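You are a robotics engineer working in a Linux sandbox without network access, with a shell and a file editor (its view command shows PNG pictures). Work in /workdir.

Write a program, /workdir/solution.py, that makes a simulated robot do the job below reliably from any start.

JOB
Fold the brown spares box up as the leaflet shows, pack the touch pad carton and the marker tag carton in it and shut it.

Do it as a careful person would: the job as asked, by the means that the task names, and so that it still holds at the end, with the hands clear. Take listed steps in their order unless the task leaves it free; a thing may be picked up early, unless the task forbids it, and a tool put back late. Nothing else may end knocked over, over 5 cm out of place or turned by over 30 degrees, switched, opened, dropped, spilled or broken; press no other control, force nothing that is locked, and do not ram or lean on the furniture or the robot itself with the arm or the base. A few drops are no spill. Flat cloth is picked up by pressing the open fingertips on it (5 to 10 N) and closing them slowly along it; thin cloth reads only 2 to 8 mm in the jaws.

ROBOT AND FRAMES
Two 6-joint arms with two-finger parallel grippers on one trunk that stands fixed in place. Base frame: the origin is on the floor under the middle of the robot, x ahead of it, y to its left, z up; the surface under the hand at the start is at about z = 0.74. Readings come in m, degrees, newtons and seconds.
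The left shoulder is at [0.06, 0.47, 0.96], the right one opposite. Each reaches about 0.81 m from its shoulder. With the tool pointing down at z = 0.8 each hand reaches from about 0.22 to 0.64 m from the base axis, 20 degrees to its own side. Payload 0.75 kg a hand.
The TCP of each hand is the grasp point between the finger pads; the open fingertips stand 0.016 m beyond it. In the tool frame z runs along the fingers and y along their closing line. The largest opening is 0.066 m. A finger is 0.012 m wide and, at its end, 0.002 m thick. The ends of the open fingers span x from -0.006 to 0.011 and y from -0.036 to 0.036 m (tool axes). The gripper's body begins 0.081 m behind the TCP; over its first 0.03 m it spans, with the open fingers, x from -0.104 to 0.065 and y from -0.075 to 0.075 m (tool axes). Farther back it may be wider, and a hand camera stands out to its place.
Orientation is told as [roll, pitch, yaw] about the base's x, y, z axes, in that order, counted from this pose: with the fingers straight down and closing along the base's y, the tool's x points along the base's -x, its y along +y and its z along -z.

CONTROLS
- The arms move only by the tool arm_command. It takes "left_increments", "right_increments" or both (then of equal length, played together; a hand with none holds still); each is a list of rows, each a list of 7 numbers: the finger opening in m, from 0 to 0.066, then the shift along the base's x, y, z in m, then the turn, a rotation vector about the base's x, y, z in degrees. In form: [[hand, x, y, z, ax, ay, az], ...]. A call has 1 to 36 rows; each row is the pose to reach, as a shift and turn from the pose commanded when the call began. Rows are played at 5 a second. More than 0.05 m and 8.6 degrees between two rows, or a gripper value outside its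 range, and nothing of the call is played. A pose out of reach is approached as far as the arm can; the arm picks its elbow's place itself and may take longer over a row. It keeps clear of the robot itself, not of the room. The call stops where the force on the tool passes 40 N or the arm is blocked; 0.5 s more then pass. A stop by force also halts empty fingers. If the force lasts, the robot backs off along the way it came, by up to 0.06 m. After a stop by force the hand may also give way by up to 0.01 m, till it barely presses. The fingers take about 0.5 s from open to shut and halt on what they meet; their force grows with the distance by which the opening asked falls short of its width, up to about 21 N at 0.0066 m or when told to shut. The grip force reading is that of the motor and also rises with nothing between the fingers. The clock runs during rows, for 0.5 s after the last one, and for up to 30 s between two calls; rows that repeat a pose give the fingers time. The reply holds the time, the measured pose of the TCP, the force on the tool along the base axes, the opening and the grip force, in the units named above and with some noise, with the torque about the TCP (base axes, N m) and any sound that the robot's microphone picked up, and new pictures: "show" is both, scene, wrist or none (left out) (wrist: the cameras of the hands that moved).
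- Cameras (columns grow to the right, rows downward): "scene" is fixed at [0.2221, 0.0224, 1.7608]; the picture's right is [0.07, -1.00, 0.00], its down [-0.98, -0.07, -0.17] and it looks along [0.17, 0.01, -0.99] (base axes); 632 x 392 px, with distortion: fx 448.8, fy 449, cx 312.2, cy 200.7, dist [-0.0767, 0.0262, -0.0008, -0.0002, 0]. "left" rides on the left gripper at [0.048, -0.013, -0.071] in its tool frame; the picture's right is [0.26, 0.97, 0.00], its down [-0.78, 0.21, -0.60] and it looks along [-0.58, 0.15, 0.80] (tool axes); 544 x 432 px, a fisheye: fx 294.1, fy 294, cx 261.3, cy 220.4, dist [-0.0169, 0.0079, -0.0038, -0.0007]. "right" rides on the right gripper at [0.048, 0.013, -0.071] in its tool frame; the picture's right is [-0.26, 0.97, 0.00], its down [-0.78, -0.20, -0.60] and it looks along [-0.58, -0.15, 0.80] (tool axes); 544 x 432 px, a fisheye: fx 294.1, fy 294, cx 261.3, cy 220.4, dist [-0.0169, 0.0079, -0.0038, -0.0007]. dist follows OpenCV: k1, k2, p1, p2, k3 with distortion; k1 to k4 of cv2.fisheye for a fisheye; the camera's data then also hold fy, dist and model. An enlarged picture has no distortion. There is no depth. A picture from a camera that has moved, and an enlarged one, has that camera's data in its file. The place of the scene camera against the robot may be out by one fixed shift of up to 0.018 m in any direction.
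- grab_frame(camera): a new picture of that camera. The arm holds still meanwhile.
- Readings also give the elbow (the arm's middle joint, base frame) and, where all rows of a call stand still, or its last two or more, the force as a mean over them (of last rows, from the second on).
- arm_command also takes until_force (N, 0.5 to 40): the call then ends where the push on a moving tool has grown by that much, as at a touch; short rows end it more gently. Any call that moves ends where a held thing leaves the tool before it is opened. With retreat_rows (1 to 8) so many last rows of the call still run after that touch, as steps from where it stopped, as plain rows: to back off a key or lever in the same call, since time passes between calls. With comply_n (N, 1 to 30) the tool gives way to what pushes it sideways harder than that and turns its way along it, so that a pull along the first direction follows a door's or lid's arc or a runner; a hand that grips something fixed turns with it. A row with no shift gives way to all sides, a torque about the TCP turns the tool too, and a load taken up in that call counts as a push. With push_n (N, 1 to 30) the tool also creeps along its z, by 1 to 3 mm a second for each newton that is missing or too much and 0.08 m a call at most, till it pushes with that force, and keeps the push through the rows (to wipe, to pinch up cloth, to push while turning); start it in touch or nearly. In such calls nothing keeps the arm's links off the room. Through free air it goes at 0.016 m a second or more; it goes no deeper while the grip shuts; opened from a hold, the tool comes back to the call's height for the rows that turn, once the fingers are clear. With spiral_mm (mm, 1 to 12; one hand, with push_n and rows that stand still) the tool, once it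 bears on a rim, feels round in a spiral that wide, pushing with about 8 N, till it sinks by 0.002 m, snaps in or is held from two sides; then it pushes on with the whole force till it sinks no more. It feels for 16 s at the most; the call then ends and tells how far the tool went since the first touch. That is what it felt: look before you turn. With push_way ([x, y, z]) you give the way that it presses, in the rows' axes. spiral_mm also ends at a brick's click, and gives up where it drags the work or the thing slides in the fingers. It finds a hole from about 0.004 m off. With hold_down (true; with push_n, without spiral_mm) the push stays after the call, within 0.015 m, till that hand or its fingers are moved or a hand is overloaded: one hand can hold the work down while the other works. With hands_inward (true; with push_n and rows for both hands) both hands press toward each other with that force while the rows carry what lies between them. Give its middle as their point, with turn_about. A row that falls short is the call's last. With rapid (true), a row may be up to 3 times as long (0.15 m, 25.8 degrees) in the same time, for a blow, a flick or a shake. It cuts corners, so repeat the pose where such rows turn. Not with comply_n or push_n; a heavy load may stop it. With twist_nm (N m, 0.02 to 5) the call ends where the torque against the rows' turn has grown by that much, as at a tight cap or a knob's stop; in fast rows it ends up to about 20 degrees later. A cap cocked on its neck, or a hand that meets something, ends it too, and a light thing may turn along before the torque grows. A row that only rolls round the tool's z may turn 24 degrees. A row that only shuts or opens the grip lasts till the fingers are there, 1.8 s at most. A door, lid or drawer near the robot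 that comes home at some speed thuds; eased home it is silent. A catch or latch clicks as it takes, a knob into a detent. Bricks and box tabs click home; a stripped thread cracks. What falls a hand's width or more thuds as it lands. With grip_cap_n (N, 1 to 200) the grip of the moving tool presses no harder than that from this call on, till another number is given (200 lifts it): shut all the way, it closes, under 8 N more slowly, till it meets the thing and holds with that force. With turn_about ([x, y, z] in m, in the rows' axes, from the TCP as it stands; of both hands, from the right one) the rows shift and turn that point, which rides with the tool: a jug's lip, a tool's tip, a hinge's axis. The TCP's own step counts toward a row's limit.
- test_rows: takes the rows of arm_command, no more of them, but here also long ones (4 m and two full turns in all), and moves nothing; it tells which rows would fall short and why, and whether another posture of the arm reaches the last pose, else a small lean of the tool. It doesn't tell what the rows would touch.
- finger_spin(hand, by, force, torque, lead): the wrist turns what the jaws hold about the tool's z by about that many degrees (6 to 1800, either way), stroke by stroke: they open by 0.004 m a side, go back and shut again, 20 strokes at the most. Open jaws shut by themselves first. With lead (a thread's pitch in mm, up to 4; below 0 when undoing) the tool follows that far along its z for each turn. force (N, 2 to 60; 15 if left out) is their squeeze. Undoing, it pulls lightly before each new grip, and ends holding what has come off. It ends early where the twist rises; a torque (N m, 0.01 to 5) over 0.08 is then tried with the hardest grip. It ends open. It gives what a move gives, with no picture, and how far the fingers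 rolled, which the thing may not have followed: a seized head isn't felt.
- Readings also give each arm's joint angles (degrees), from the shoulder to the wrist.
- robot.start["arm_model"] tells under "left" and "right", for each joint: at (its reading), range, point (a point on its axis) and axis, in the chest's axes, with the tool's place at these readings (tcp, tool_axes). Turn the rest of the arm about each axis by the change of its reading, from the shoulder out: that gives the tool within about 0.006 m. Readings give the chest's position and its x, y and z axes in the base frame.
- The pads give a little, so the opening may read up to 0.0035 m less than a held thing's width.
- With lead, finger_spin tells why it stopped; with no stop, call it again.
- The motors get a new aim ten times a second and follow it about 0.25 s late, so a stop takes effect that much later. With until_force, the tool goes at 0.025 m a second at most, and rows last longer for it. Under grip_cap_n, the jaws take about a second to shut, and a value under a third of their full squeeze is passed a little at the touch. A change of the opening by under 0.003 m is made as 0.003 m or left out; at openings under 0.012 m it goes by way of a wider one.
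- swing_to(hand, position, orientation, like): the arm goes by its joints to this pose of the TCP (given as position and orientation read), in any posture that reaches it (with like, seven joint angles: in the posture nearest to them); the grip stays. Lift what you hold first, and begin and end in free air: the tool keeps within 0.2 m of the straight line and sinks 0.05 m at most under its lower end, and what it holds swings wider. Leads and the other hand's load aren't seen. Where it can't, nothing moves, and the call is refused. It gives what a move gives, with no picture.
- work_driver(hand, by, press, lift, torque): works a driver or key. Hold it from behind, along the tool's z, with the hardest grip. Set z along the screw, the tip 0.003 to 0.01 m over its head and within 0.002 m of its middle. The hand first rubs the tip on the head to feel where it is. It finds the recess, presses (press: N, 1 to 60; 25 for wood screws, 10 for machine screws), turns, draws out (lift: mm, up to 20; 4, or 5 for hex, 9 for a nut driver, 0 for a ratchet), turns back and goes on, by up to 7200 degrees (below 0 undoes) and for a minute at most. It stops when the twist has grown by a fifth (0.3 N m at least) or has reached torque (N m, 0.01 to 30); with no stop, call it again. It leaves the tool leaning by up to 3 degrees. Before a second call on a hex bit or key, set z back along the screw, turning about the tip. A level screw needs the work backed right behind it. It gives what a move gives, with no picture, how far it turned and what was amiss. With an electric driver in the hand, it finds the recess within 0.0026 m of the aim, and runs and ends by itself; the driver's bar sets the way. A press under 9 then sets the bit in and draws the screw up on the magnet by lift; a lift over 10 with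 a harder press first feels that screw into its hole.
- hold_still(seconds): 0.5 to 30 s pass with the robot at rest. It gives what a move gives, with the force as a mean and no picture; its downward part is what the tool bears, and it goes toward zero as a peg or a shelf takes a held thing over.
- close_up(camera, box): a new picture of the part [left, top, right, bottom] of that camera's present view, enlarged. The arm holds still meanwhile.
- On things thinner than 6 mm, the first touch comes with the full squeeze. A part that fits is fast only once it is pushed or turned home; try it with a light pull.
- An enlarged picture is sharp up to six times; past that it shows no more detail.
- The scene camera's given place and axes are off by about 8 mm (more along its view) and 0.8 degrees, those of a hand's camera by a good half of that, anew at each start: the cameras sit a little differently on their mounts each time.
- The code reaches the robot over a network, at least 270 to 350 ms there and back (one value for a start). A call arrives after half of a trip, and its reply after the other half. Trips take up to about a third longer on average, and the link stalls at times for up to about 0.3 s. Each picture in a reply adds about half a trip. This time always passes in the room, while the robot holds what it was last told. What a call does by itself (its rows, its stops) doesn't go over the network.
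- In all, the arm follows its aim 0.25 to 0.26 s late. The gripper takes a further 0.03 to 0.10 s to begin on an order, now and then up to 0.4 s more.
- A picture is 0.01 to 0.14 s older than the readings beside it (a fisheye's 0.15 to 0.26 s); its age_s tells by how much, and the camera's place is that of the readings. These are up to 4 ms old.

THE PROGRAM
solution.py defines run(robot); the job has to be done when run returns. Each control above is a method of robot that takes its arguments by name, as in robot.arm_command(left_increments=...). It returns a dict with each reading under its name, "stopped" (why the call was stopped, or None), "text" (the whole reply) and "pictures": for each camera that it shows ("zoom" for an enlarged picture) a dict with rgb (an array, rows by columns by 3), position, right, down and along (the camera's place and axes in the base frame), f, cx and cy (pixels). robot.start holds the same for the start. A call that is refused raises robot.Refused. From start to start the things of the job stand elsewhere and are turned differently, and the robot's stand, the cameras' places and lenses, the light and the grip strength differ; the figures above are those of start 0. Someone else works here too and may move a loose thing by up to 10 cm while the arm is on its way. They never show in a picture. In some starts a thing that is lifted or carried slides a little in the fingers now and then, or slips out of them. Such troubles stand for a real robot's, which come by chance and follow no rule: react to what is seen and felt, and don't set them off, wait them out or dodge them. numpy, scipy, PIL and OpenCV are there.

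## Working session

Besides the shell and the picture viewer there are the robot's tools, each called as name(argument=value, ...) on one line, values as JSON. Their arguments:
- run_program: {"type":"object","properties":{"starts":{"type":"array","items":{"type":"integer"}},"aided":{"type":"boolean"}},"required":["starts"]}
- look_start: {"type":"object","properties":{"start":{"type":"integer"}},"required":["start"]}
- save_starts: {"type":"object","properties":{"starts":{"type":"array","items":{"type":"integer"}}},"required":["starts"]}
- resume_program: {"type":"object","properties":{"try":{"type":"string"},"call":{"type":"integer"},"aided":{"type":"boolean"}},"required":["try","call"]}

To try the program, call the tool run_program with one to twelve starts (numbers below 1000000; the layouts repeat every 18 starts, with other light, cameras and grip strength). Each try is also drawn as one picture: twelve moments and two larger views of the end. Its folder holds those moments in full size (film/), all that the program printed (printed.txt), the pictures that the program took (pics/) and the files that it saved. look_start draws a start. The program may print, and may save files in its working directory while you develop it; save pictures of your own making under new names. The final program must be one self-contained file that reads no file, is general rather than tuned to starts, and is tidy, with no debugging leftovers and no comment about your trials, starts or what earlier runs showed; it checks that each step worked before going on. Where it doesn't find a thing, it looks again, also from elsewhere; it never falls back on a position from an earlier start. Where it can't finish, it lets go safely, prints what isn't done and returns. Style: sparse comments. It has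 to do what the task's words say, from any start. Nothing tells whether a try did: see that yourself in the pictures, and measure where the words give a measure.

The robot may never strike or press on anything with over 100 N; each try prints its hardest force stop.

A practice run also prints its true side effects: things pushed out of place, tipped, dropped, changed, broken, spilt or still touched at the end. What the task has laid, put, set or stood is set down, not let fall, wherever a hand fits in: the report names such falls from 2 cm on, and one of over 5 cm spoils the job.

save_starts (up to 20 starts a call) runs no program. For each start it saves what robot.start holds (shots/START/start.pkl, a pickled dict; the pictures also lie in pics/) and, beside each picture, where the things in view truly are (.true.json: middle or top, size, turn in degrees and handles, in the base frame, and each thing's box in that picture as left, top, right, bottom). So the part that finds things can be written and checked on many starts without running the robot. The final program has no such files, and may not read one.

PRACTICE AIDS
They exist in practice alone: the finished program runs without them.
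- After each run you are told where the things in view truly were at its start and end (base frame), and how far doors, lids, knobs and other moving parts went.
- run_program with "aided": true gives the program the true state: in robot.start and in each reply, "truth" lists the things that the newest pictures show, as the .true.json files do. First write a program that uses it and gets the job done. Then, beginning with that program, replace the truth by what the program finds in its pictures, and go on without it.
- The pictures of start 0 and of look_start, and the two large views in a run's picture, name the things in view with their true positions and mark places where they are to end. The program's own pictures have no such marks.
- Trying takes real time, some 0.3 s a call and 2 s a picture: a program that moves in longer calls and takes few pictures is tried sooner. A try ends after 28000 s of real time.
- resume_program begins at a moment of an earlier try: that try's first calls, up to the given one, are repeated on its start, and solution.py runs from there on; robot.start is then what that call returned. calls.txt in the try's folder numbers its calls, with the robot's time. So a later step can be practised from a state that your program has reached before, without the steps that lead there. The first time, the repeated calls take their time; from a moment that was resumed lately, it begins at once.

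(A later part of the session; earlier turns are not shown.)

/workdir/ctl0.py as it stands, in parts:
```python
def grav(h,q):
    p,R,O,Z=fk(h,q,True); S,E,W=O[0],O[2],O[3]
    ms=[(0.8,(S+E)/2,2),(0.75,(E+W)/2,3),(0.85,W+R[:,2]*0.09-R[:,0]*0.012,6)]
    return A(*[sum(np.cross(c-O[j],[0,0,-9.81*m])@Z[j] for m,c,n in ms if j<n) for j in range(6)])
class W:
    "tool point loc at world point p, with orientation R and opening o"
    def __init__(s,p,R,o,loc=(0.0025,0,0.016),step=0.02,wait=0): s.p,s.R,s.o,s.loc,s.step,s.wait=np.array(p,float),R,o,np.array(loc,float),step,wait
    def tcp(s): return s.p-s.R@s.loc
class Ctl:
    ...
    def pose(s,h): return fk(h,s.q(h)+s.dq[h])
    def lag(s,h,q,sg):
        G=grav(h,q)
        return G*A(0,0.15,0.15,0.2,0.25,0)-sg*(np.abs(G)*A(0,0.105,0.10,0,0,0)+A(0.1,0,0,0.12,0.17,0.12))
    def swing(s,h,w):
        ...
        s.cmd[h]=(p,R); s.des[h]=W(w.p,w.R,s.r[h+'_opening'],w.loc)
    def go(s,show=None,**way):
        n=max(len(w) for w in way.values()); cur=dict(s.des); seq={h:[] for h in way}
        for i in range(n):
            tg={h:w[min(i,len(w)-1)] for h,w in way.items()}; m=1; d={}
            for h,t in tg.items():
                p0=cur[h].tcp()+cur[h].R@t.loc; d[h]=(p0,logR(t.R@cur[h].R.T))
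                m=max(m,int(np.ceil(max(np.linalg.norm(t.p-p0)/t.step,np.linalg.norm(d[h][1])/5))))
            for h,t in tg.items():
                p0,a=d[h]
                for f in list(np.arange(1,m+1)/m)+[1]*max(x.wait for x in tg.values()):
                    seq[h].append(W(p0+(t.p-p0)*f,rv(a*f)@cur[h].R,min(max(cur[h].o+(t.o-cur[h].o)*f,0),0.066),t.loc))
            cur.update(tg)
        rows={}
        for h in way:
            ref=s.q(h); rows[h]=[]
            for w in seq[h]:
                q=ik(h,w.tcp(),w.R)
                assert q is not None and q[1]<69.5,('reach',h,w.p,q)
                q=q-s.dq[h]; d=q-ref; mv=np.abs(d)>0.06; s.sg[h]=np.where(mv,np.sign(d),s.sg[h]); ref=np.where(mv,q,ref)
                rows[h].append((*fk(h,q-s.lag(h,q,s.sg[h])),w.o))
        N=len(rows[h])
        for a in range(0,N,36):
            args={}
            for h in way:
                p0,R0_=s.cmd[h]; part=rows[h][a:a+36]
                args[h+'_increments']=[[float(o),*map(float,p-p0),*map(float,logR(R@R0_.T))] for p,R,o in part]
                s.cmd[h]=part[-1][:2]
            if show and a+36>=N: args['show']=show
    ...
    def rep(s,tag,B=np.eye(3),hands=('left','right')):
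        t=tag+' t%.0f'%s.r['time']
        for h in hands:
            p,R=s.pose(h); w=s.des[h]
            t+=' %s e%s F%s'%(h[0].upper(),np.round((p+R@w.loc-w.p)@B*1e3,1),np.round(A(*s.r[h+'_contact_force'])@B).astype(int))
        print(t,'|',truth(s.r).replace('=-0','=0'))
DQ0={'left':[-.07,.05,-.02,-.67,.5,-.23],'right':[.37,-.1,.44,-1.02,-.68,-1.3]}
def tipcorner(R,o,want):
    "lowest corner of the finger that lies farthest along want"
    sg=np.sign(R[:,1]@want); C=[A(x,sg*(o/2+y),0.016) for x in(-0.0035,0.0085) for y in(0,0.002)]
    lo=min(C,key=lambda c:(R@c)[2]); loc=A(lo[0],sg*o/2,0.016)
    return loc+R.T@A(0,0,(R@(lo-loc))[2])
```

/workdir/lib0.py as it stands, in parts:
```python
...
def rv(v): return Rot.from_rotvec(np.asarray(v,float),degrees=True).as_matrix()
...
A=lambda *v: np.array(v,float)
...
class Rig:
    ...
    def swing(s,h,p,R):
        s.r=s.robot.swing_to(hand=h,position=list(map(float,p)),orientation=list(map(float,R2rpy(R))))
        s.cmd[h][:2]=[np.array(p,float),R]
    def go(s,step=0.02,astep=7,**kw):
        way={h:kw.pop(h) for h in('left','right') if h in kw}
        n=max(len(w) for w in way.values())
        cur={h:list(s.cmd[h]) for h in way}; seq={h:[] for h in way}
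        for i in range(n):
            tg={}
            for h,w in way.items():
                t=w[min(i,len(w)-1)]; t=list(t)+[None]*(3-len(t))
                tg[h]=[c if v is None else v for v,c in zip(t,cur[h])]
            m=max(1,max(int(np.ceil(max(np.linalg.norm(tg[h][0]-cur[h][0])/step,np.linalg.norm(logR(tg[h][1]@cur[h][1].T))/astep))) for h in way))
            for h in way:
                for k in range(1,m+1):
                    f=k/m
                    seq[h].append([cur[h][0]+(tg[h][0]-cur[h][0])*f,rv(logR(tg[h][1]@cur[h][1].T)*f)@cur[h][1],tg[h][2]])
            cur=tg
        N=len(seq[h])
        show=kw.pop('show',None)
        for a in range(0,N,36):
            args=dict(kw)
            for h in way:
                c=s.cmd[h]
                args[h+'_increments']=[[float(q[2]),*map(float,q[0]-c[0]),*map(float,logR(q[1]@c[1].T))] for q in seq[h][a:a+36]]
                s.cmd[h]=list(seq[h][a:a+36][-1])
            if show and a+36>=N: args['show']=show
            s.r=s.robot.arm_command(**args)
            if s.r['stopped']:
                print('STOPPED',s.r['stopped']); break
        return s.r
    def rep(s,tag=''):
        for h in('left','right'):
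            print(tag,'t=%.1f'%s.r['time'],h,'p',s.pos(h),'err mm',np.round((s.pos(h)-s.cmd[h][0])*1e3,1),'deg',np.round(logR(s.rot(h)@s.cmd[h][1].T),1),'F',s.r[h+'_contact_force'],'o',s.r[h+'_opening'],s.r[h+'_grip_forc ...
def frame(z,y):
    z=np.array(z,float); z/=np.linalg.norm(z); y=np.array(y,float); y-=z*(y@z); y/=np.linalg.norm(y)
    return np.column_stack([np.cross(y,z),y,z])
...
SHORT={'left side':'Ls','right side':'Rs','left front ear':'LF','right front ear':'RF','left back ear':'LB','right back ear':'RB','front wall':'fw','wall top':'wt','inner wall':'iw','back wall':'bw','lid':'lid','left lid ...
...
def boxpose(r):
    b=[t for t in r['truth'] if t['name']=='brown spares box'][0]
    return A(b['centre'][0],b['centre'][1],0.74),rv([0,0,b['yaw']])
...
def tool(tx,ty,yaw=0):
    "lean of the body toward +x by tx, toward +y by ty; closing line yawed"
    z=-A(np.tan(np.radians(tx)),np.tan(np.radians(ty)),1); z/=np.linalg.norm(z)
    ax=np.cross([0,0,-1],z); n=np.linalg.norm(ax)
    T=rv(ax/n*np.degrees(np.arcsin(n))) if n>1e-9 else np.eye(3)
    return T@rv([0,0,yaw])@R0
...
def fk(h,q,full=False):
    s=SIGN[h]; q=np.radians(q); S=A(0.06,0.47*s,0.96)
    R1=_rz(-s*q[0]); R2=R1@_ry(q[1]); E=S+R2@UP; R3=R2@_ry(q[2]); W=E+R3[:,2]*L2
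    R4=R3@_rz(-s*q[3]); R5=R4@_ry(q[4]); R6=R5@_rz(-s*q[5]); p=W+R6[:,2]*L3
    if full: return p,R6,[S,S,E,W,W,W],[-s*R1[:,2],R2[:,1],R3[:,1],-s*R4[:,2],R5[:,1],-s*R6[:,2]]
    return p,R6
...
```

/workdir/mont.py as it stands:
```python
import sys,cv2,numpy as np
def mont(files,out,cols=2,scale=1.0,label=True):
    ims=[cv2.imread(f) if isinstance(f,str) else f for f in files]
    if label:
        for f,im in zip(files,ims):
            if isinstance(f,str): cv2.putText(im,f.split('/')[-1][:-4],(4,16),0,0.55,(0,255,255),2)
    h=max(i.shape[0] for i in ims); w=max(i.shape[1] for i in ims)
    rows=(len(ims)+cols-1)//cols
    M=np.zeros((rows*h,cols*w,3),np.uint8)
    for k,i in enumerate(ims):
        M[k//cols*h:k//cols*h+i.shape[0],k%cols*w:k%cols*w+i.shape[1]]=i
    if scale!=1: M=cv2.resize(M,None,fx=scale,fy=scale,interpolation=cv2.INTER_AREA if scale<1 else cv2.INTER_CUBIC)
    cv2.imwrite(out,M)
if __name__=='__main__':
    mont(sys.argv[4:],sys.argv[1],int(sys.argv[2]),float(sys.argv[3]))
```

run_program(starts=[0], aided=true)

```text
start 0: the program ran to its end; ended at 92 s after 25 calls; force stops 0; side effects: flat box is still touched; picture: runs/006_start0/film.png
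truly, at the start (base frame, m): brown spares box middle [0.353, 0.09, 0.741], turned 7.0 degrees; touch pad carton middle [0.399, -0.21, 0.749], turned 90.0 degrees; brown spares box inside top [0.353, 0.092, 0.743], turned 7.0 degrees; marker tag carton middle [0.566, -0.256, 0.749], turned 21.0 degrees; tennis ball middle [0.31, -0.326, 0.777], turned -84.0 degrees; brown spares box inner wall middle [0.374, -0.079, 0.741], turned to 0.0 degrees (shut 90.0, open 0.0); brown spares box wall top middle [0.371, -0.052, 0.741], turned to -0.0 degrees (shut 90.0, open 0.0); small black dish middle [0.31, -0.326, 0.75], turned -84.0 degrees; brown spares box front wall middle [0.368, -0.025, 0.741], turned to -0.0 degrees (shut 90.0, open 0.0); brown spares box left front ear middle [0.258, -0.04, 0.741], turned to -0.0 degrees (shut 90.0, open 0.0); brown spares box right front ear middle [0.477, -0.013, 0.741], turned to -0.0 degrees (shut 90.0, open 0.0); brown spares box left side middle [0.243, 0.076, 0.741], turned to 0.0 degrees (shut 90.0, open 0.0); brown spares box left back ear middle [0.229, 0.19, 0.741], turned to 0.0 degrees (shut 90.0, open 0.0); brown spares box back wall middle [0.339, 0.205, 0.741], turned to -0.0 degrees (shut 90.0, open 0.0); brown spares box right side middle [0.463, 0.104, 0.741], turned to 0.0 degrees (shut 90.0, open 0.0); brown spares box right back ear middle [0.448, 0.218, 0.741], turned to 0.0 degrees (shut 90.0, open 0.0)
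truly, at the end (base frame, m): brown spares box middle [0.355, 0.094, 0.741], turned 7.0 degrees; touch pad carton middle [0.399, -0.21, 0.749], turned 90.0 degrees; brown spares box inside top [0.354, 0.095, 0.743], turned 7.0 degrees; marker tag carton middle [0.566, -0.256, 0.749], turned 21.0 degrees; brown spares box right side middle [0.464, 0.108, 0.741], turned to 0.0 degrees (shut 90.0, open 0.0); brown spares box front wall middle [0.369, -0.021, 0.741], turned to 0.0 degrees (shut 90.0, open 0.0); brown spares box right back ear middle [0.45, 0.222, 0.741], turned to 0.0 degrees (shut 90.0, open 0.0); brown spares box left side middle [0.245, 0.08, 0.741], turned to 0.0 degrees (shut 90.0, open 0.0); brown spares box wall top middle [0.373, -0.048, 0.742], turned to -0.0 degrees (shut 90.0, open 0.0); brown spares box back wall middle [0.34, 0.209, 0.741], turned to 0.0 degrees (shut 90.0, open 0.0); brown spares box right front ear middle [0.479, -0.009, 0.742], turned to -0.0 degrees (shut 90.0, open 0.0); brown spares box left front ear middle [0.26, -0.037, 0.742], turned to 0.0 degrees (shut 90.0, open 0.0); brown spares box inner wall middle [0.376, -0.075, 0.742], turned to -0.0 degrees (shut 90.0, open 0.0); brown spares box left back ear middle [0.231, 0.194, 0.741], turned to 0.0 degrees (shut 90.0, open 0.0); brown spares box right lid wing middle [0.426, 0.334, 0.742], turned to -0.0 degrees (shut 90.0, open 0.0); brown spares box lid middle [0.326, 0.318, 0.742], turned to -0.0 degrees (shut 90.0, open 0.0)
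truly, parts that move: brown spares box inner wall turns from 90 (shut) to 0 (open) degrees: 0 at the start, 0 to 0 on the way, -0 at the end; brown spares box wall top turns from 90 (shut) to 0 (open) degrees: -0 at the start, -0 to -0 on the way, -0 at the end; brown spares box front wall turns from 90 (shut) to 0 (open) degrees: -0 at the start, -0 to -0 on the way, 0 at the end; brown spares box left front ear turns from 90 (shut) to 0 (open) degrees: -0 at the start, -0 to -0 on the way, 0 at the end; brown spares box right front ear turns from 90 (shut) to 0 (open) degrees: -0 at the start, -0 to -0 on the way, -0 at the end; brown spares box left side turns from 90 (shut) to 0 (open) degrees: 0 at the start, 0 to 0 on the way, 0 at the end; brown spares box left back ear turns from 90 (shut) to 0 (open) degrees: 0 at the start, 0 to 0 on the way, 0 at the end; brown spares box back wall turns from 90 (shut) to 0 (open) degrees: -0 at the start, -0 to -0 on the way, 0 at the end
pre t7 L e[-0.1  2.  -0.3] F[-7  6  4] R e[-0.2  0.6  0.9] F[1 2 3] | box [0.353, 0.09, 0.741] 7.0 t0 
down t8 L e[1.2 0.3 0.7] F[-8  8  6] R e[1.1 1.4 3.3] F[ -9 -12   7] | box [0.354, 0.091, 0.741] 7.0 t0 
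136 t11 L e[2.9 1.1 0.8] F[12 -9 -5] R e[1.4 1.7 3.3] F[ -8 -10   7] | box [0.354, 0.092, 0.741] 7.0 t0 
131 t12 L e[3.  1.4 0.7] F[11 -8 -5] R e[1.5 1.9 3.3] F[-9 -9  6] | box [0.354, 0.092, 0.741] 7.0 t0 
a10 t14 L e[ 1.2 -0.1  0.1] F[ 9 -9 -7] R e[1.6 2.2 3.5] F[-6 -8  6] | box [0.354, 0.092, 0.741] 7.0 t0 
a20 t16 L e[ 1.7  0.4 -1. ] F[ 9 -8 -6] R e[1.7 2.4 3.5] F[-7 -7  7] | box [0.354, 0.092, 0.741] 7.0 t0 
a30 t18 L e[ 1.   0.4 -0.4] F[10 -9 -7] R e[1.8 2.5 3.5] F[-5 -7  6] | box [0.354, 0.092, 0.741] 7.0 t0 
a45 t20 L e[ 1.   0.2 -0.1] F[10 -8 -6] R e[1.9 2.7 3.5] F[-5 -7  7] | box [0.354, 0.093, 0.741] 7.0 t0 
a60 t22 L e[ 0.2 -0.4 -0.7] F[11 -8 -5] R e[2.  2.8 3.3] F[-5 -6  6] | box [0.354, 0.093, 0.741] 7.0 t0 
rel t23 L e[ 0.8  1.5 -0.6] F[-9  7  1] R e[2.  2.9 3.3] F[-4 -5  6] | box [0.354, 0.093, 0.741] 7.0 t0 
wait t29 L e[ 1.3  0.9 -0.4] F[-7  6  2] R e[2.2 3.1 3.3] F[-3 -4  6] | box [0.354, 0.093, 0.741] 7.0 t0 
wait t35 L e[ 1.5  0.8 -0.6] F[-5  4  1] R e[2.3 3.3 3.3] F[-2 -3  6] | box [0.354, 0.093, 0.741] 7.0 t0 
wait t41 L e[ 1.4  0.7 -1. ] F[-3  3  2] R e[2.6 3.3 3.3] F[-2 -3  6] | box [0.354, 0.093, 0.741] 7.0 t0 
under t44 L e[-0.2 -0.3 -0. ] F[10 -8 -6] R e[2.6 3.3 3.3] F[-2 -3  5] | box [0.355, 0.093, 0.741] 7.0 t0 
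x90 t47 L e[ 2.  -0.1 -0.4] F[ 9 -8 -4] R e[2.6 3.3 3.3] F[-1 -3  7] | box [0.355, 0.093, 0.741] 7.0 t0 
  rel t48 L e[2.1 0.6 0.1] F[-9  6  2] R e[2.6 3.4 3.3] F[-2 -1  6] | box [0.355, 0.093, 0.741] 7.0 t0 
x80 t52 L e[ 1.  -0.7  0.6] F[ 9 -8 -5] R e[2.7 3.4 3.3] F[-1 -1  6] | box [0.355, 0.093, 0.741] 7.0 t0 
  rel t54 L e[1.  1.4 0.5] F[-9  7  3] R e[2.7 3.4 3.3] F[-2 -2  6] | box [0.355, 0.093, 0.741] 7.0 t0 
x70 t58 L e[ 0.5 -0.2 -0.3] F[ 9 -9 -5] R e[2.7 3.5 3.3] F[ 0 -1  5] | box [0.355, 0.093, 0.741] 7.0 t0 
  rel t60 L e[0.5 1.3 0.8] F[-9  7  3] R e[2.7 3.5 3.3] F[-1 -2  6] | box [0.355, 0.094, 0.741] 7.0 t0 
wait t70 L e[1.3 0.6 0.7] F[-5  4  2] R e[2.8 3.6 3.3] F[-1 -1  6] | box [0.355, 0.094, 0.741] 7.0 t0 
wait t81 L e[1.3 0.7 0.1] F[-2  2  1] R e[2.8 3.6 3.3] F[-1 -1  5] | box [0.355, 0.094, 0.741] 7.0 t0 
wait t92 L e[ 1.4  0.7 -0.6] F[-1  1  0] R e[2.8 3.7 3.3] F[ 0 -1  5] | box [0.355, 0.094, 0.741] 7.0 t0
```

```bash
cd /workdir; rm -f v/a.png; p=runs/006_start0/pics; ls $p | grep png | tr '\n' ' '; python3 - <<'EOF'
import cv2,glob
from mont import mont
F=sorted(glob.glob('runs/006_start0/pics/*_left.png'))[1:4]
mont([cv2.imread(f)[60:300,60:500] for f in F]+[cv2.imread(sorted(glob.glob('runs/006_start0/pics/*_scene.png'))[1])[90:330,100:540]],'v/a.png',2,1.6)
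EOF
```

```text
000_left.png 000_right.png 000_scene.png 005_left.png 005_right.png 005_scene.png 007_left.png 008_left.png 010_left.png 011_left.png 012_left.png 014_left.png 015_left.png 022_left.png 023_left.png 026_left.png 029_left.png 
```

View /workdir/v/a.png

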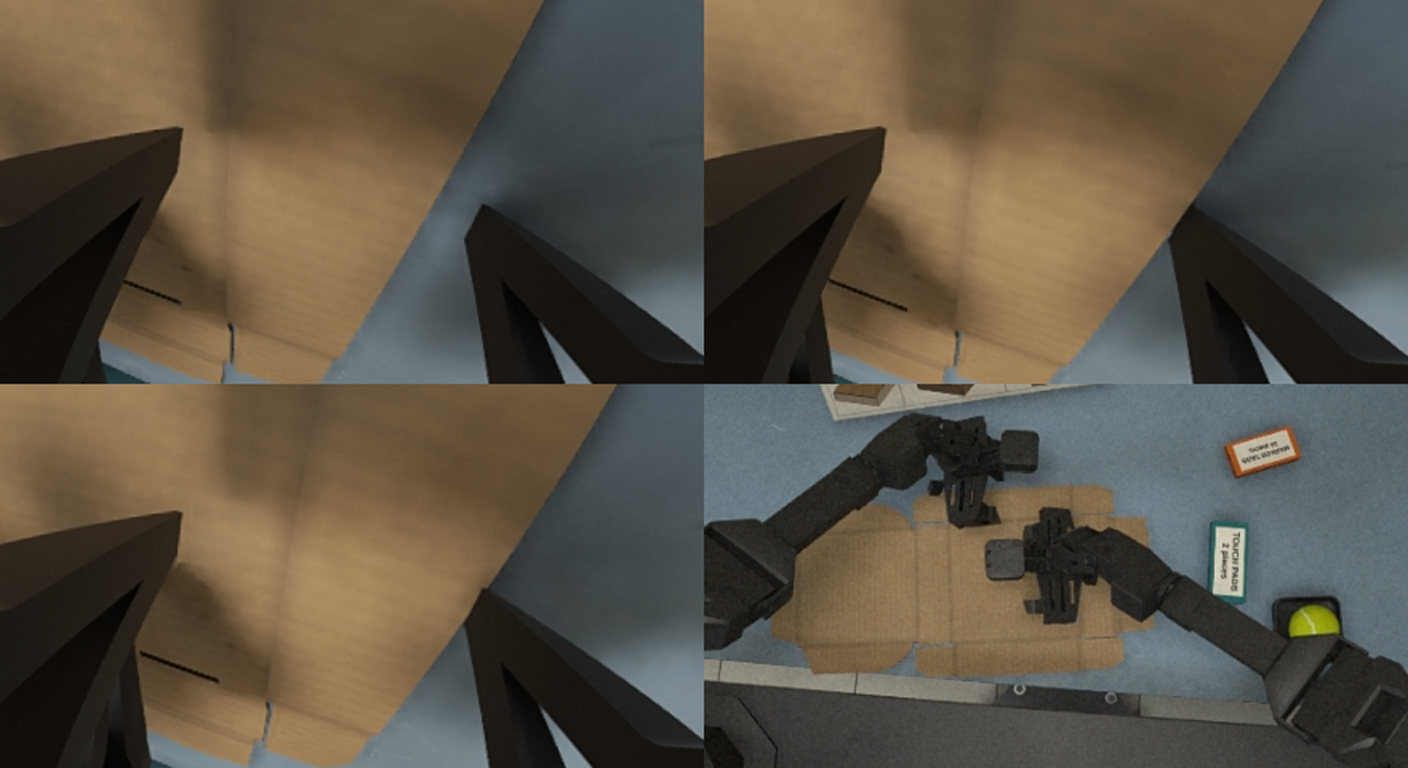

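```bash
cd /workdir; cat >> lib0.py <<'EOF'
def ang(r,k):
    for t in r['truth']:
        if t['name'].startswith('brown spares box ') and SHORT.get(t['name'][17:])==k: return t['now']
    return float('nan')
EOF
cat > e4.py <<'EOF'
def run(robot):
    g=Ctl(robot,DQ0); o=A(0.3532,0.09,0.74); B=rv([0,0,7.14])
    def P(tip,R,op,loc=(0.0025,0,0.016),**k): return W(o+B@A(*tip)/1e3,B@R,op,loc,**k)
    RH=frame(tool(0,-28,0)[:,2],[-1,0,0])
    RF=frame(tool(12,22)[:,2],[1,0,0]); loc=tipcorner(RF,0.066,A(1,0,0)); lh=tipcorner(RH,0.066,A(1,0,0))*[1,0,1]
    g.swing('left',P((145,40,120),RF,0.066,loc)); g.swing('right',P((0,-20,100),RH,0.066,lh))
    g.go(left=[P((143,20,15),RF,0.066,loc)],right=[P((0,-20,15),RH,0.066,lh)])
    g.go(right=[P((0,-20,0),RH,0.066,lh,step=0.004)],show='both')
    def arc(a,r): return P((86.5+r*np.cos(np.radians(a)),20,1+r*np.sin(np.radians(a))),RF,0.066,loc,step=0.003)
    for r in (41,37,33):
        g.go(left=[P((143,20,15),RF,0.066,loc),P((143,20,-1),RF,0.066,loc,step=0.004),P((86.5+r,20,-1),RF,0.066,loc,step=0.003)]); g.rep('r%g'%r,B)
        for a in (10,20,30,45,60):
            g.go(left=[arc(a-5,r+1),arc(a,r+1)],show='wrist'); g.rep('a%g'%a,B,['left'])
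            if a==20 and ang(g.r,'Rs')<3: break
        else: break
    g.go(left=[P((145,20,40),RF,0.066,loc)],show='wrist'); g.rep('rel',B,[])
    g.r=robot.hold_still(seconds=10); g.rep('wait',B,[])
    g.go(left=[P((145,20,10),RF,0.066,loc),P((125,20,4),RF,0.066,loc,step=0.004),P((110,20,20),RF,0.066,loc,step=0.004)],show='wrist'); g.rep('under',B,[])
    for x in (90,80,70,60):
        g.go(left=[P((x,20,30),RF,0.066,loc,step=0.004)],show='wrist'); g.rep('x%g'%x,B,['left'])
        g.go(left=[P((125,20,30),RF,0.066,loc)]); g.rep('  rel',B,[])
    for k in range(2):
        g.r=robot.hold_still(seconds=20); g.rep('wait',B,[])
EOF
cat lib0.py ctl0.py e4.py > solution.py
```

```text
(no output)
```

run_program(starts=[0], aided=true)

```text
start 0: the program ran to its end; ended at 108 s after 26 calls; force stops 0; side effects: flat box is still touched; picture: runs/007_start0/film.png
truly, at the start (base frame, m): brown spares box middle [0.353, 0.09, 0.741], turned 7.0 degrees; touch pad carton middle [0.399, -0.21, 0.749], turned 90.0 degrees; brown spares box inside top [0.353, 0.092, 0.743], turned 7.0 degrees; marker tag carton middle [0.566, -0.256, 0.749], turned 21.0 degrees; tennis ball middle [0.31, -0.326, 0.777], turned -84.0 degrees; brown spares box inner wall middle [0.374, -0.079, 0.741], turned to 0.0 degrees (shut 90.0, open 0.0); brown spares box wall top middle [0.371, -0.052, 0.741], turned to -0.0 degrees (shut 90.0, open 0.0); small black dish middle [0.31, -0.326, 0.75], turned -84.0 degrees; brown spares box front wall middle [0.368, -0.025, 0.741], turned to -0.0 degrees (shut 90.0, open 0.0); brown spares box left front ear middle [0.258, -0.04, 0.741], turned to -0.0 degrees (shut 90.0, open 0.0); brown spares box right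 front ear middle [0.477, -0.013, 0.741], turned to -0.0 degrees (shut 90.0, open 0.0); brown spares box left side middle [0.243, 0.076, 0.741], turned to 0.0 degrees (shut 90.0, open 0.0); brown spares box left back ear middle [0.229, 0.19, 0.741], turned to 0.0 degrees (shut 90.0, open 0.0); brown spares box back wall middle [0.339, 0.205, 0.741], turned to -0.0 degrees (shut 90.0, open 0.0); brown spares box right side middle [0.463, 0.104, 0.741], turned to 0.0 degrees (shut 90.0, open 0.0); brown spares box right back ear middle [0.448, 0.218, 0.741], turned to 0.0 degrees (shut 90.0, open 0.0)
truly, at the end (base frame, m): brown spares box middle [0.349, 0.096, 0.741], turned 9.0 degrees; touch pad carton middle [0.399, -0.21, 0.749], turned 90.0 degrees; brown spares box inside top [0.349, 0.098, 0.743], turned 9.0 degrees; marker tag carton middle [0.566, -0.256, 0.749], turned 21.0 degrees; brown spares box right side middle [0.459, 0.114, 0.741], turned to 0.0 degrees (shut 90.0, open 0.0); brown spares box front wall middle [0.368, -0.018, 0.741], turned to 0.0 degrees (shut 90.0, open 0.0); brown spares box left side middle [0.24, 0.078, 0.742], turned to 0.0 degrees (shut 90.0, open 0.0); brown spares box right back ear middle [0.44, 0.227, 0.742], turned to 0.0 degrees (shut 90.0, open 0.0); brown spares box wall top middle [0.373, -0.045, 0.742], turned to -0.0 degrees (shut 90.0, open 0.0); brown spares box right front ear middle [0.477, -0.002, 0.742], turned to -0.0 degrees (shut 90.0, open 0.0); brown spares box back wall middle [0.331, 0.21, 0.741], turned to 0.0 degrees (shut 90.0, open 0.0); brown spares box left front ear middle [0.259, -0.038, 0.742], turned to 0.0 degrees (shut 90.0, open 0.0); brown spares box inner wall middle [0.377, -0.072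, 0.742], turned to -0.0 degrees (shut 90.0, open 0.0); brown spares box left back ear middle [0.222, 0.192, 0.742], turned to 0.0 degrees (shut 90.0, open 0.0); brown spares box right lid wing middle [0.412, 0.339, 0.742], turned to 0.0 degrees (shut 90.0, open 0.0); brown spares box lid middle [0.313, 0.319, 0.742], turned to -0.0 degrees (shut 90.0, open 0.0)
truly, parts that move: brown spares box inner wall turns from 90 (shut) to 0 (open) degrees: 0 at the start, 0 to 0 on the way, -0 at the end; brown spares box wall top turns from 90 (shut) to 0 (open) degrees: -0 at the start, -0 to -0 on the way, -0 at the end; brown spares box front wall turns from 90 (shut) to 0 (open) degrees: -0 at the start, -0 to -0 on the way, 0 at the end; brown spares box left front ear turns from 90 (shut) to 0 (open) degrees: -0 at the start, -0 to -0 on the way, 0 at the end; brown spares box right front ear turns from 90 (shut) to 0 (open) degrees: -0 at the start, -0 to -0 on the way, -0 at the end; brown spares box left side turns from 90 (shut) to 0 (open) degrees: 0 at the start, 0 to 0 on the way, 0 at the end; brown spares box left back ear turns from 90 (shut) to 0 (open) degrees: 0 at the start, 0 to 0 on the way, 0 at the end; brown spares box back wall turns from 90 (shut) to 0 (open) degrees: -0 at the start, -0 to -0 on the way, 0 at the end
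r41 t12 L e[5.9 2.6 2.4] F[12 -8 -5] R e[0.8 2.4 3.4] F[-9 -9  6] | box [0.354, 0.092, 0.741] 7.0 t0 
a10 t14 L e[-1.3  1.5 -0.6] F[ 3 -2 -7] | box [0.353, 0.092, 0.741] 7.0 t0 
a20 t16 L e[ 0.6  0.1 -0.2] F[ 9 -9 -6] | box [0.353, 0.092, 0.741] 7.0 t0 
r37 t19 L e[8.1 4.4 1.8] F[12 -7 -6] R e[0.  3.9 3.4] F[-5 -6  6] | box [0.352, 0.094, 0.741] 8.0 t0 
a10 t21 L e[ 0.8 -0.2 -0.8] F[11 -9 -7] | box [0.351, 0.094, 0.741] 8.0 t0 
a20 t23 L e[ 0.1  0.2 -0.5] F[10 -8 -7] | box [0.351, 0.094, 0.741] 8.0 t0 
r33 t27 L e[9.3 4.1 1.8] F[13 -8 -5] R e[-1.2  5.5  3.4] F[-5 -4  5] | box [0.349, 0.095, 0.741] 9.0 t0 
a10 t28 L e[-0.9  0.2  0.4] F[ 7 -6 -7] | box [0.349, 0.095, 0.741] 9.0 t0 
a20 t30 L e[-0.4  0.7 -1. ] F[11 -8 -7] | box [0.349, 0.095, 0.741] 9.0 t0 
rel t31 | box [0.349, 0.095, 0.741] 9.0 t0 
wait t42 | box [0.349, 0.095, 0.741] 9.0 t0 
under t46 | box [0.349, 0.096, 0.741] 9.0 t0 
x90 t48 L e[ 1.2 -0.3 -0.5] F[ 9 -8 -6] | box [0.349, 0.096, 0.741] 9.0 t0 
  rel t50 | box [0.349, 0.096, 0.741] 9.0 t0 
x80 t53 L e[ 1.   0.1 -0.8] F[10 -9 -6] | box [0.349, 0.096, 0.741] 9.0 t0 
  rel t54 | box [0.349, 0.096, 0.741] 9.0 t0 
x70 t58 L e[ 0.6 -0.1 -0.1] F[ 9 -8 -5] | box [0.349, 0.096, 0.741] 9.0 t0 
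  rel t60 | box [0.349, 0.096, 0.741] 9.0 t0 
x60 t64 L e[2.8 2.  0.3] F[10 -7 -5] | box [0.349, 0.096, 0.741] 9.0 t0 
  rel t66 | box [0.349, 0.096, 0.741] 9.0 t0 
wait t87 | box [0.349, 0.096, 0.741] 9.0 t0 
wait t108 | box [0.349, 0.096, 0.741] 9.0 t0
```

```bash
cd /workdir
python3 - <<'EOF'
s=open('ctl0.py').read()
s=s.replace("def go(s,show=None,**way):","def go(s,show=None,cap=None,**way):")
s=s.replace("            if show and","            if cap: args['grip_cap_n']=cap\n            if show and")
s=s.replace("min(max(cur[h].o+(t.o-cur[h].o)*f,0),0.066)","t.o if t.jump else min(max(cur[h].o+(t.o-cur[h].o)*f,0),0.066)")
s=s.replace("wait=0): s.p,","wait=0,jump=True): s.jump=jump; s.p,")
s=s.replace("astype(int))\n","astype(int))+' o%.1f/%.0f'%(s.r[h+'_opening']*1e3,s.r[h+'_grip_force'])\n")
open('ctl0.py','w').write(s)
EOF
cat > e5.py <<'EOF'
def run(robot):
    g=Ctl(robot,DQ0); o=A(0.3532,0.09,0.74); B=rv([0,0,7.14]); H=['left']
    def P(tip,R,op,loc=(0.0025,0,0.016),**k): return W(o+B@A(*tip)/1e3,B@R,op,loc,**k)
    g.swing('right',W((0.3,-0.3,0.95),tool(0,-10,30),0.066))
    RF=frame(tool(0,15)[:,2],[1,0,0]); R=lambda a: rv([0,-a,0])@RF
    lx=tipcorner(RF,0.066,A(1,0,0))[0]; la=lambda op:A(lx,-op/2,0.016)
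    g.swing('left',P((76,20,100),R(-3),0.066,la(0.066)))
    g.go(left=[P((76,20,15),R(-3),0.066,la(0.066)),P((76,20,-2),R(-3),0.066,la(0.066),step=0.004)],show='wrist'); g.rep('down',B,H)
    g.go(left=[P((76,20,-2),R(-3),0.0,la(0.060),wait=5)],cap=7,show='wrist'); g.rep('pinch',B,H)
    for a in (5,10,20,30,40,50):
        op=g.r['left_opening']
        g.go(left=[P((76,20,-2),R(a),0.0,la(op))],show='wrist'); g.rep('a%g'%a,B,H)
        if op<0.03: return
    g.go(left=[P((76,20,3),R(50),0.066,la(op),wait=3),P((76,20,6),R(0),0.066,la(0.066))],show='wrist'); g.rep('rel',B,H)
    g.r=robot.hold_still(seconds=10); g.rep('wait',B,[])
    for a in (0,15,30,45):
        g.go(left=[P((86,20,6),R(0),0.066,la(0.050)),P((86,20,6),R(0),0.0,la(0.004),step=0.004,wait=3),P((86,20,6),R(a),0.0,la(0.004))],show='wrist',cap=10); g.rep('clamp%g'%a,B,H)
        g.go(left=[P((86,20,6),R(a),0.04,la(0.004),wait=3),P((86,20,6),R(0),0.066,la(0.004))]); g.rep('  rel',B,[])
    for k in range(2):
        g.r=robot.hold_still(seconds=20); g.rep('wait',B,[])
EOF
cat lib0.py ctl0.py e5.py > solution.py
```

```text
(no output)
```

run_program(starts=[0], aided=true)

```text
start 0: the program ran to its end; ended at 15 s after 7 calls; force stops 0; side effects: flat box right side is still touched; picture: runs/008_start0/film.png
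truly, at the start (base frame, m): brown spares box middle [0.353, 0.09, 0.741], turned 7.0 degrees; touch pad carton middle [0.399, -0.21, 0.749], turned 90.0 degrees; brown spares box inside top [0.353, 0.092, 0.743], turned 7.0 degrees; marker tag carton middle [0.566, -0.256, 0.749], turned 21.0 degrees; tennis ball middle [0.31, -0.326, 0.777], turned -84.0 degrees; brown spares box inner wall middle [0.374, -0.079, 0.741], turned to 0.0 degrees (shut 90.0, open 0.0); brown spares box wall top middle [0.371, -0.052, 0.741], turned to -0.0 degrees (shut 90.0, open 0.0); small black dish middle [0.31, -0.326, 0.75], turned -84.0 degrees; brown spares box front wall middle [0.368, -0.025, 0.741], turned to -0.0 degrees (shut 90.0, open 0.0); brown spares box left front ear middle [0.258, -0.04, 0.741], turned to -0.0 degrees (shut 90.0, open 0.0); brown spares box right front ear middle [0.477, -0.013, 0.741], turned to -0.0 degrees (shut 90.0, open 0.0); brown spares box left side middle [0.243, 0.076, 0.741], turned to 0.0 degrees (shut 90.0, open 0.0); brown spares box left back ear middle [0.229, 0.19, 0.741], turned to 0.0 degrees (shut 90.0, open 0.0); brown spares box back wall middle [0.339, 0.205, 0.741], turned to -0.0 degrees (shut 90.0, open 0.0); brown spares box right side middle [0.463, 0.104, 0.741], turned to 0.0 degrees (shut 90.0, open 0.0); brown spares box right back ear middle [0.448, 0.218, 0.741], turned to 0.0 degrees (shut 90.0, open 0.0)
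truly, at the end (base frame, m): brown spares box middle [0.345, 0.086, 0.741], turned 7.0 degrees; touch pad carton middle [0.399, -0.21, 0.749], turned 90.0 degrees; brown spares box inside top [0.345, 0.087, 0.743], turned 7.0 degrees; marker tag carton middle [0.566, -0.256, 0.749], turned 21.0 degrees; brown spares box right side middle [0.455, 0.099, 0.742], turned to 0.6 degrees (shut 90.0, open 0.0); brown spares box right back ear middle [0.442, 0.213, 0.742], turned to 0.1 degrees (shut 90.0, open 0.0); brown spares box back wall middle [0.332, 0.201, 0.741], turned to 0.0 degrees (shut 90.0, open 0.0); brown spares box right front ear middle [0.469, -0.018, 0.742], turned to -0.0 degrees (shut 90.0, open 0.0); brown spares box front wall middle [0.359, -0.029, 0.742], turned to 0.0 degrees (shut 90.0, open 0.0); brown spares box wall top middle [0.362, -0.056, 0.742], turned to 0.0 degrees (shut 90.0, open 0.0); tennis ball middle [0.31, -0.326, 0.777], turned -84.0 degrees; brown spares box left side middle [0.236, 0.073, 0.742], turned to 0.0 degrees (shut 90.0, open 0.0); brown spares box inner wall middle [0.365, -0.083, 0.742], turned to 0.0 degrees (shut 90.0, open 0.0); brown spares box right lid wing middle [0.419, 0.325, 0.742], turned to 0.0 degrees (shut 90.0, open 0.0); brown spares box left back ear middle [0.222, 0.187, 0.742], turned to 0.0 degrees (shut 90.0, open 0.0); small black dish middle [0.31, -0.326, 0.75], turned -84.0 degrees
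truly, parts that move: brown spares box inner wall turns from 90 (shut) to 0 (open) degrees: 0 at the start, 0 to 0 on the way, 0 at the end; brown spares box wall top turns from 90 (shut) to 0 (open) degrees: -0 at the start, -0 to -0 on the way, 0 at the end; brown spares box front wall turns from 90 (shut) to 0 (open) degrees: -0 at the start, -0 to -0 on the way, 0 at the end; brown spares box left front ear turns from 90 (shut) to 0 (open) degrees: -0 at the start, -0 to -0 on the way, -0 at the end; brown spares box right front ear turns from 90 (shut) to 0 (open) degrees: -0 at the start, -0 to -0 on the way, -0 at the end; brown spares box left side turns from 90 (shut) to 0 (open) degrees: 0 at the start, 0 to 0 on the way, 0 at the end; brown spares box left back ear turns from 90 (shut) to 0 (open) degrees: 0 at the start, 0 to 0 on the way, 0 at the end; brown spares box back wall turns from 90 (shut) to 0 (open) degrees: -0 at the start, -0 to 0.1 on the way, 0 at the end
down t7 L e[-0.1  0.9  6.1] F[-7  7 13] o64.8/0 | box [0.353, 0.09, 0.741] 7.0 t0 
pinch t9 L e[ 3.  -0.6  5.6] F[ 1  2 13] o54.2/5 | box [0.357, 0.089, 0.741] 7.0 t0 
a5 t11 L e[ 2.6 -1.2  5.1] F[ 8 -7 -2] o37.4/0 | box [0.358, 0.088, 0.741] 7.0 t0 
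a10 t14 L e[ 2.5 -1.8  4. ] F[ 6 -7 -5] o0.0/16 | box [0.361, 0.088, 0.741] 8.0 t0 
a20 t15 L e[ 4.2 -2.3  6.3] F[ 6 -9 -3] o0.0/17 | box [0.345, 0.086, 0.741] 7.0 t0
```

```bash
cd /workdir; rm -f v/a.png; python3 - <<'EOF'
import cv2,glob
from mont import mont
F=sorted(glob.glob('runs/008_start0/pics/*_left.png'))[1:5]
mont([cv2.imread(f)[60:280,100:460] for f in F],'v/a.png',2,1.7)
EOF
```

```text
(no output)
```

View /workdir/v/a.png

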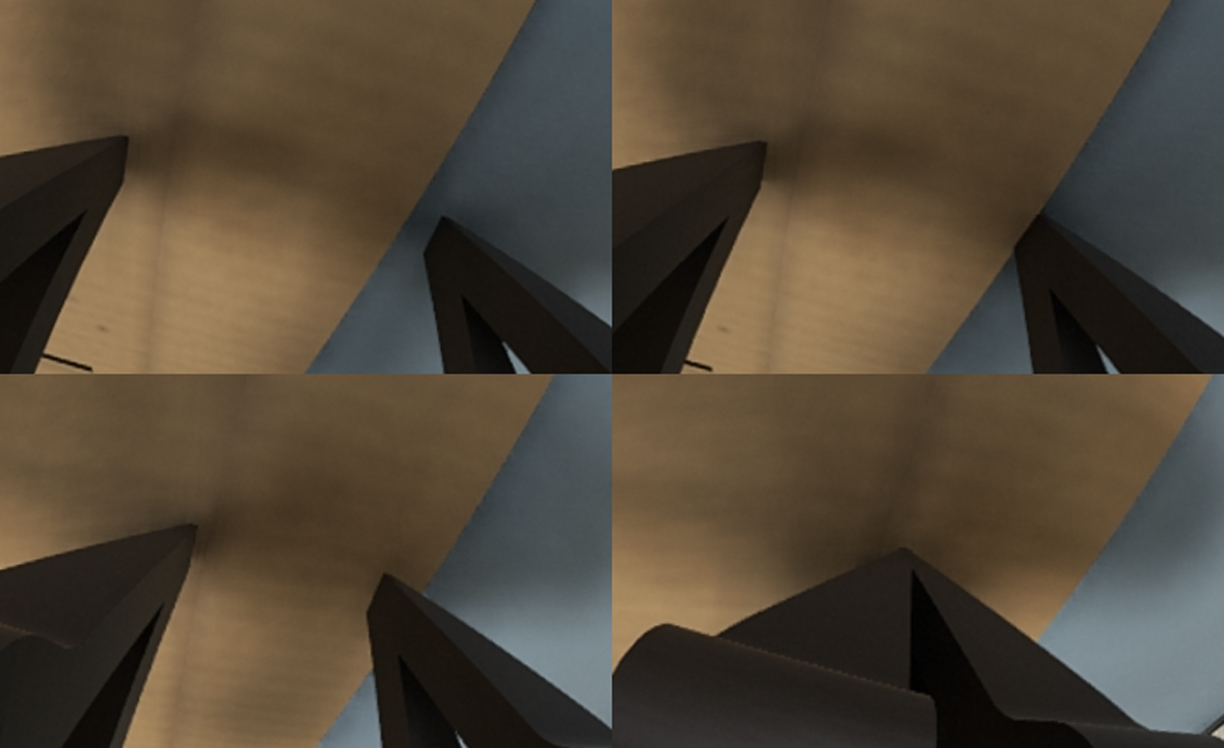

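```bash
cd /workdir; python3 - <<'EOF'
s=open('ctl0.py').read()
s=s.replace("""    def lag(s,h,q,sg):
        G=grav(h,q)
        return G*A(0,0.15,0.15,0.2,0.25,0)-sg*(np.abs(G)*A(0,0.105,0.10,0,0,0)+A(0.1,0,0,0.12,0.17,0.12))""","""    def lag(s,h,q,sg,F=None,loc=None):
        G=grav(h,q); T=np.zeros(6)
        if F is not None and np.any(F):
            p,R,O,Z=fk(h,q,True); T=A(*[np.cross(p+R@loc-O[j],F)@Z[j] for j in range(6)])
        return G*A(0,0.15,0.15,0.2,0.25,0)-T*A(0.8,0.15,0.15,3.5,1.0,3.5)-sg*(np.abs(G-T)*A(0,0.105,0.10,0,0,0)+A(0.1,0,0,0.12,0.17,0.12))""")
s=s.replace("jump=True): s.jump=jump;","jump=True,F=(0,0,0)): s.F=np.array(F,float); s.jump=jump;")
s=s.replace("0),0.066),t.loc))","0),0.066),t.loc,F=cur[h].F+(t.F-cur[h].F)*f))")
s=s.replace("q-s.lag(h,q,s.sg[h])),w.o","q-s.lag(h,q,s.sg[h],w.F,w.loc)),w.o")
open('ctl0.py','w').write(s)
EOF
cat > e5.py <<'EOF'
def run(robot):
    g=Ctl(robot,DQ0); o=A(0.3532,0.09,0.741); B=rv([0,0,7.14]); H=['left']
    def P(tip,R,op,loc=(0.0025,0,0.016),**k): return W(o+B@A(*tip)/1e3,B@R,op,loc,**k)
    g.swing('right',W((0.3,-0.3,0.95),tool(0,-10,30),0.066))
    RF=frame(tool(0,15)[:,2],[1,0,0]); R=lambda a: rv([0,-a,0])@RF
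    lx=tipcorner(RF,0.066,A(1,0,0))[0]; la=lambda op:A(lx,-op/2,0.016); F=(0,0,-18)
    g.swing('left',P((76,20,100),R(-3),0.066,la(0.066)))
    for cap in (8,12):
      o[:2]=boxpose(g.r)[0][:2]
      g.go(left=[P((74,20,15),R(-4),0.066,la(0.066),wait=3),P((74,20,3),R(-4),0.066,la(0.066),step=0.004),P((74,20,2),R(-4),0.066,la(0.066),F=F)]); g.rep('down',B,H)
      g.go(left=[P((74,20,2),R(-4),0.0,la(0.060),wait=5,F=F)],cap=cap,show='wrist'); g.rep('pinch',B,H)
      for a in (-1,2,5,10,20,30,40,50):
        op=g.r['left_opening']
        if op<0.04: break
        g.go(left=[P((74,20,2),R(a),0.0,la(op),F=F)],show='wrist'); g.rep('a%g'%a,B,H)
      else: break
      g.go(left=[P((74,20,20),R(0),0.0,la(op))])
    else: return
    g.go(left=[P((76,20,3),R(50),0.066,la(op),wait=3),P((76,20,6),R(0),0.066,la(0.066))],show='wrist'); g.rep('rel',B,H)
    g.r=robot.hold_still(seconds=10); g.rep('wait',B,[])
    o[:2]=boxpose(g.r)[0][:2]
    for a in (0,15,30,45):
        g.go(left=[P((85,20,5),R(0),0.066,la(0.050)),P((85,20,5),R(0),0.0,la(0.004),step=0.004,wait=3),P((85,20,5),R(a),0.0,la(0.004))],show='wrist',cap=12); g.rep('clamp%g'%a,B,H)
        g.go(left=[P((85,20,5),R(a),0.04,la(0.004),wait=3),P((85,20,5),R(0),0.066,la(0.004))]); g.rep('  rel',B,[])
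    for k in range(2):
        g.r=robot.hold_still(seconds=20); g.rep('wait',B,[])
EOF
cat lib0.py ctl0.py e5.py > solution.py
```

```text
(no output)
```

run_program(starts=[0], aided=true)

```text
start 0: the program ran to its end; ended at 31 s after 16 calls; force stops 0; side effects: none; picture: runs/009_start0/film.png
truly, at the start (base frame, m): brown spares box middle [0.353, 0.09, 0.741], turned 7.0 degrees; touch pad carton middle [0.399, -0.21, 0.749], turned 90.0 degrees; brown spares box inside top [0.353, 0.092, 0.743], turned 7.0 degrees; marker tag carton middle [0.566, -0.256, 0.749], turned 21.0 degrees; tennis ball middle [0.31, -0.326, 0.777], turned -84.0 degrees; brown spares box inner wall middle [0.374, -0.079, 0.741], turned to 0.0 degrees (shut 90.0, open 0.0); brown spares box wall top middle [0.371, -0.052, 0.741], turned to -0.0 degrees (shut 90.0, open 0.0); small black dish middle [0.31, -0.326, 0.75], turned -84.0 degrees; brown spares box front wall middle [0.368, -0.025, 0.741], turned to -0.0 degrees (shut 90.0, open 0.0); brown spares box left front ear middle [0.258, -0.04, 0.741], turned to -0.0 degrees (shut 90.0, open 0.0); brown spares box right front ear middle [0.477, -0.013, 0.741], turned to -0.0 degrees (shut 90.0, open 0.0); brown spares box left side middle [0.243, 0.076, 0.741], turned to 0.0 degrees (shut 90.0, open 0.0); brown spares box left back ear middle [0.229, 0.19, 0.741], turned to 0.0 degrees (shut 90.0, open 0.0); brown spares box back wall middle [0.339, 0.205, 0.741], turned to -0.0 degrees (shut 90.0, open 0.0); brown spares box right side middle [0.463, 0.104, 0.741], turned to 0.0 degrees (shut 90.0, open 0.0); brown spares box right back ear middle [0.448, 0.218, 0.741], turned to 0.0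 degrees (shut 90.0, open 0.0)
truly, at the end (base frame, m): brown spares box middle [0.362, 0.092, 0.741], turned 8.0 degrees; touch pad carton middle [0.399, -0.21, 0.749], turned 90.0 degrees; brown spares box inside top [0.362, 0.094, 0.743], turned 8.0 degrees; marker tag carton middle [0.566, -0.256, 0.749], turned 21.0 degrees; brown spares box right side middle [0.472, 0.109, 0.742], turned to 0.0 degrees (shut 90.0, open 0.0); brown spares box right back ear middle [0.455, 0.222, 0.742], turned to 0.6 degrees (shut 90.0, open 0.0); brown spares box back wall middle [0.345, 0.207, 0.741], turned to -0.0 degrees (shut 90.0, open 0.0); brown spares box right front ear middle [0.489, -0.008, 0.742], turned to 0.2 degrees (shut 90.0, open 0.0); brown spares box front wall middle [0.379, -0.022, 0.742], turned to 0.2 degrees (shut 90.0, open 0.0); brown spares box wall top middle [0.383, -0.049, 0.742], turned to -0.0 degrees (shut 90.0, open 0.0); brown spares box left side middle [0.253, 0.076, 0.742], turned to 0.1 degrees (shut 90.0, open 0.0); tennis ball middle [0.31, -0.326, 0.777], turned -84.0 degrees; brown spares box inner wall middle [0.387, -0.076, 0.742], turned to -0.0 degrees (shut 90.0, open 0.0); brown spares box left back ear middle [0.236, 0.19, 0.742], turned to 0.0 degrees (shut 90.0, open 0.0); small black dish middle [0.31, -0.326, 0.75], turned -84.0 degrees; brown spares box right lid wing middle [0.428, 0.334, 0.742], turned to 0.0 degrees (shut 90.0, open 0.0)
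truly, parts that move: brown spares box inner wall turns from 90 (shut) to 0 (open) degrees: 0 at the start, 0 to 0 on the way, -0 at the end; brown spares box wall top turns from 90 (shut) to 0 (open) degrees: -0 at the start, -0 to -0 on the way, -0 at the end; brown spares box front wall turns from 90 (shut) to 0 (open) degrees: -0 at the start, -0 to 0.6 on the way, 0.2 at the end; brown spares box left front ear turns from 90 (shut) to 0 (open) degrees: -0 at the start, -0 to -0 on the way, -0 at the end; brown spares box right front ear turns from 90 (shut) to 0 (open) degrees: -0 at the start, -0 to 0.2 on the way, 0.2 at the end; brown spares box left side turns from 90 (shut) to 0 (open) degrees: 0 at the start, 0 to 0.1 on the way, 0.1 at the end; brown spares box left back ear turns from 90 (shut) to 0 (open) degrees: 0 at the start, 0 to 0 on the way, 0 at the end; brown spares box back wall turns from 90 (shut) to 0 (open) degrees: -0 at the start, -0 to 0.1 on the way, -0 at the end
down t8 L e[0.1 2.3 0.4] F[-1 -2 14] o65.2/0 | box [0.353, 0.09, 0.741] 7.0 t0 
pinch t10 L e[0.7 2.3 0.4] F[-1 -3 14] o59.0/7 | box [0.354, 0.09, 0.741] 7.0 t0 
a-1 t11 L e[0.9 2.2 0.3] F[ 3 -3 12] o58.8/8 | box [0.354, 0.09, 0.741] 7.0 t0 Rs=3
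a2 t13 L e[1.1 2.1 0.5] F[ 5 -5 12] o58.6/8 | box [0.354, 0.09, 0.741] 7.0 t0 Rs=6
a5 t14 L e[1.2 2.  0.6] F[ 5 -5 11] o58.4/7 | box [0.354, 0.09, 0.741] 7.0 t0 Rs=10
a10 t16 L e[-4.4  1.8 -0.9] F[-1  0  9] o39.6/0 | box [0.358, 0.09, 0.741] 7.0 t0 
down t20 L e[3.1 1.6 0. ] F[ 3 -3 14] o66.0/0 | box [0.363, 0.09, 0.741] 8.0 t0 
pinch t22 L e[4.7 3.  0.7] F[ 0 -2 11] o48.8/9 | box [0.363, 0.09, 0.741] 8.0 t0 Rs=2
a-1 t24 L e[9.  4.8 0.6] F[12 -8  9] o43.6/12 | box [0.36, 0.091, 0.741] 8.0 t0 Rs=4
a2 t25 L e[9.9 5.9 0.7] F[10 -8 10] o42.4/10 | box [0.357, 0.092, 0.741] 8.0 t0 Rs=6
a5 t27 L e[9.3 6.5 1.2] F[10 -8  9] o42.4/12 | box [0.356, 0.092, 0.741] 8.0 t0 Rs=8
a10 t29 L e[-3.1  5.3 -3.1] F[ 2 -2  8] o0.0/0 | box [0.364, 0.092, 0.741] 8.0 t0
```

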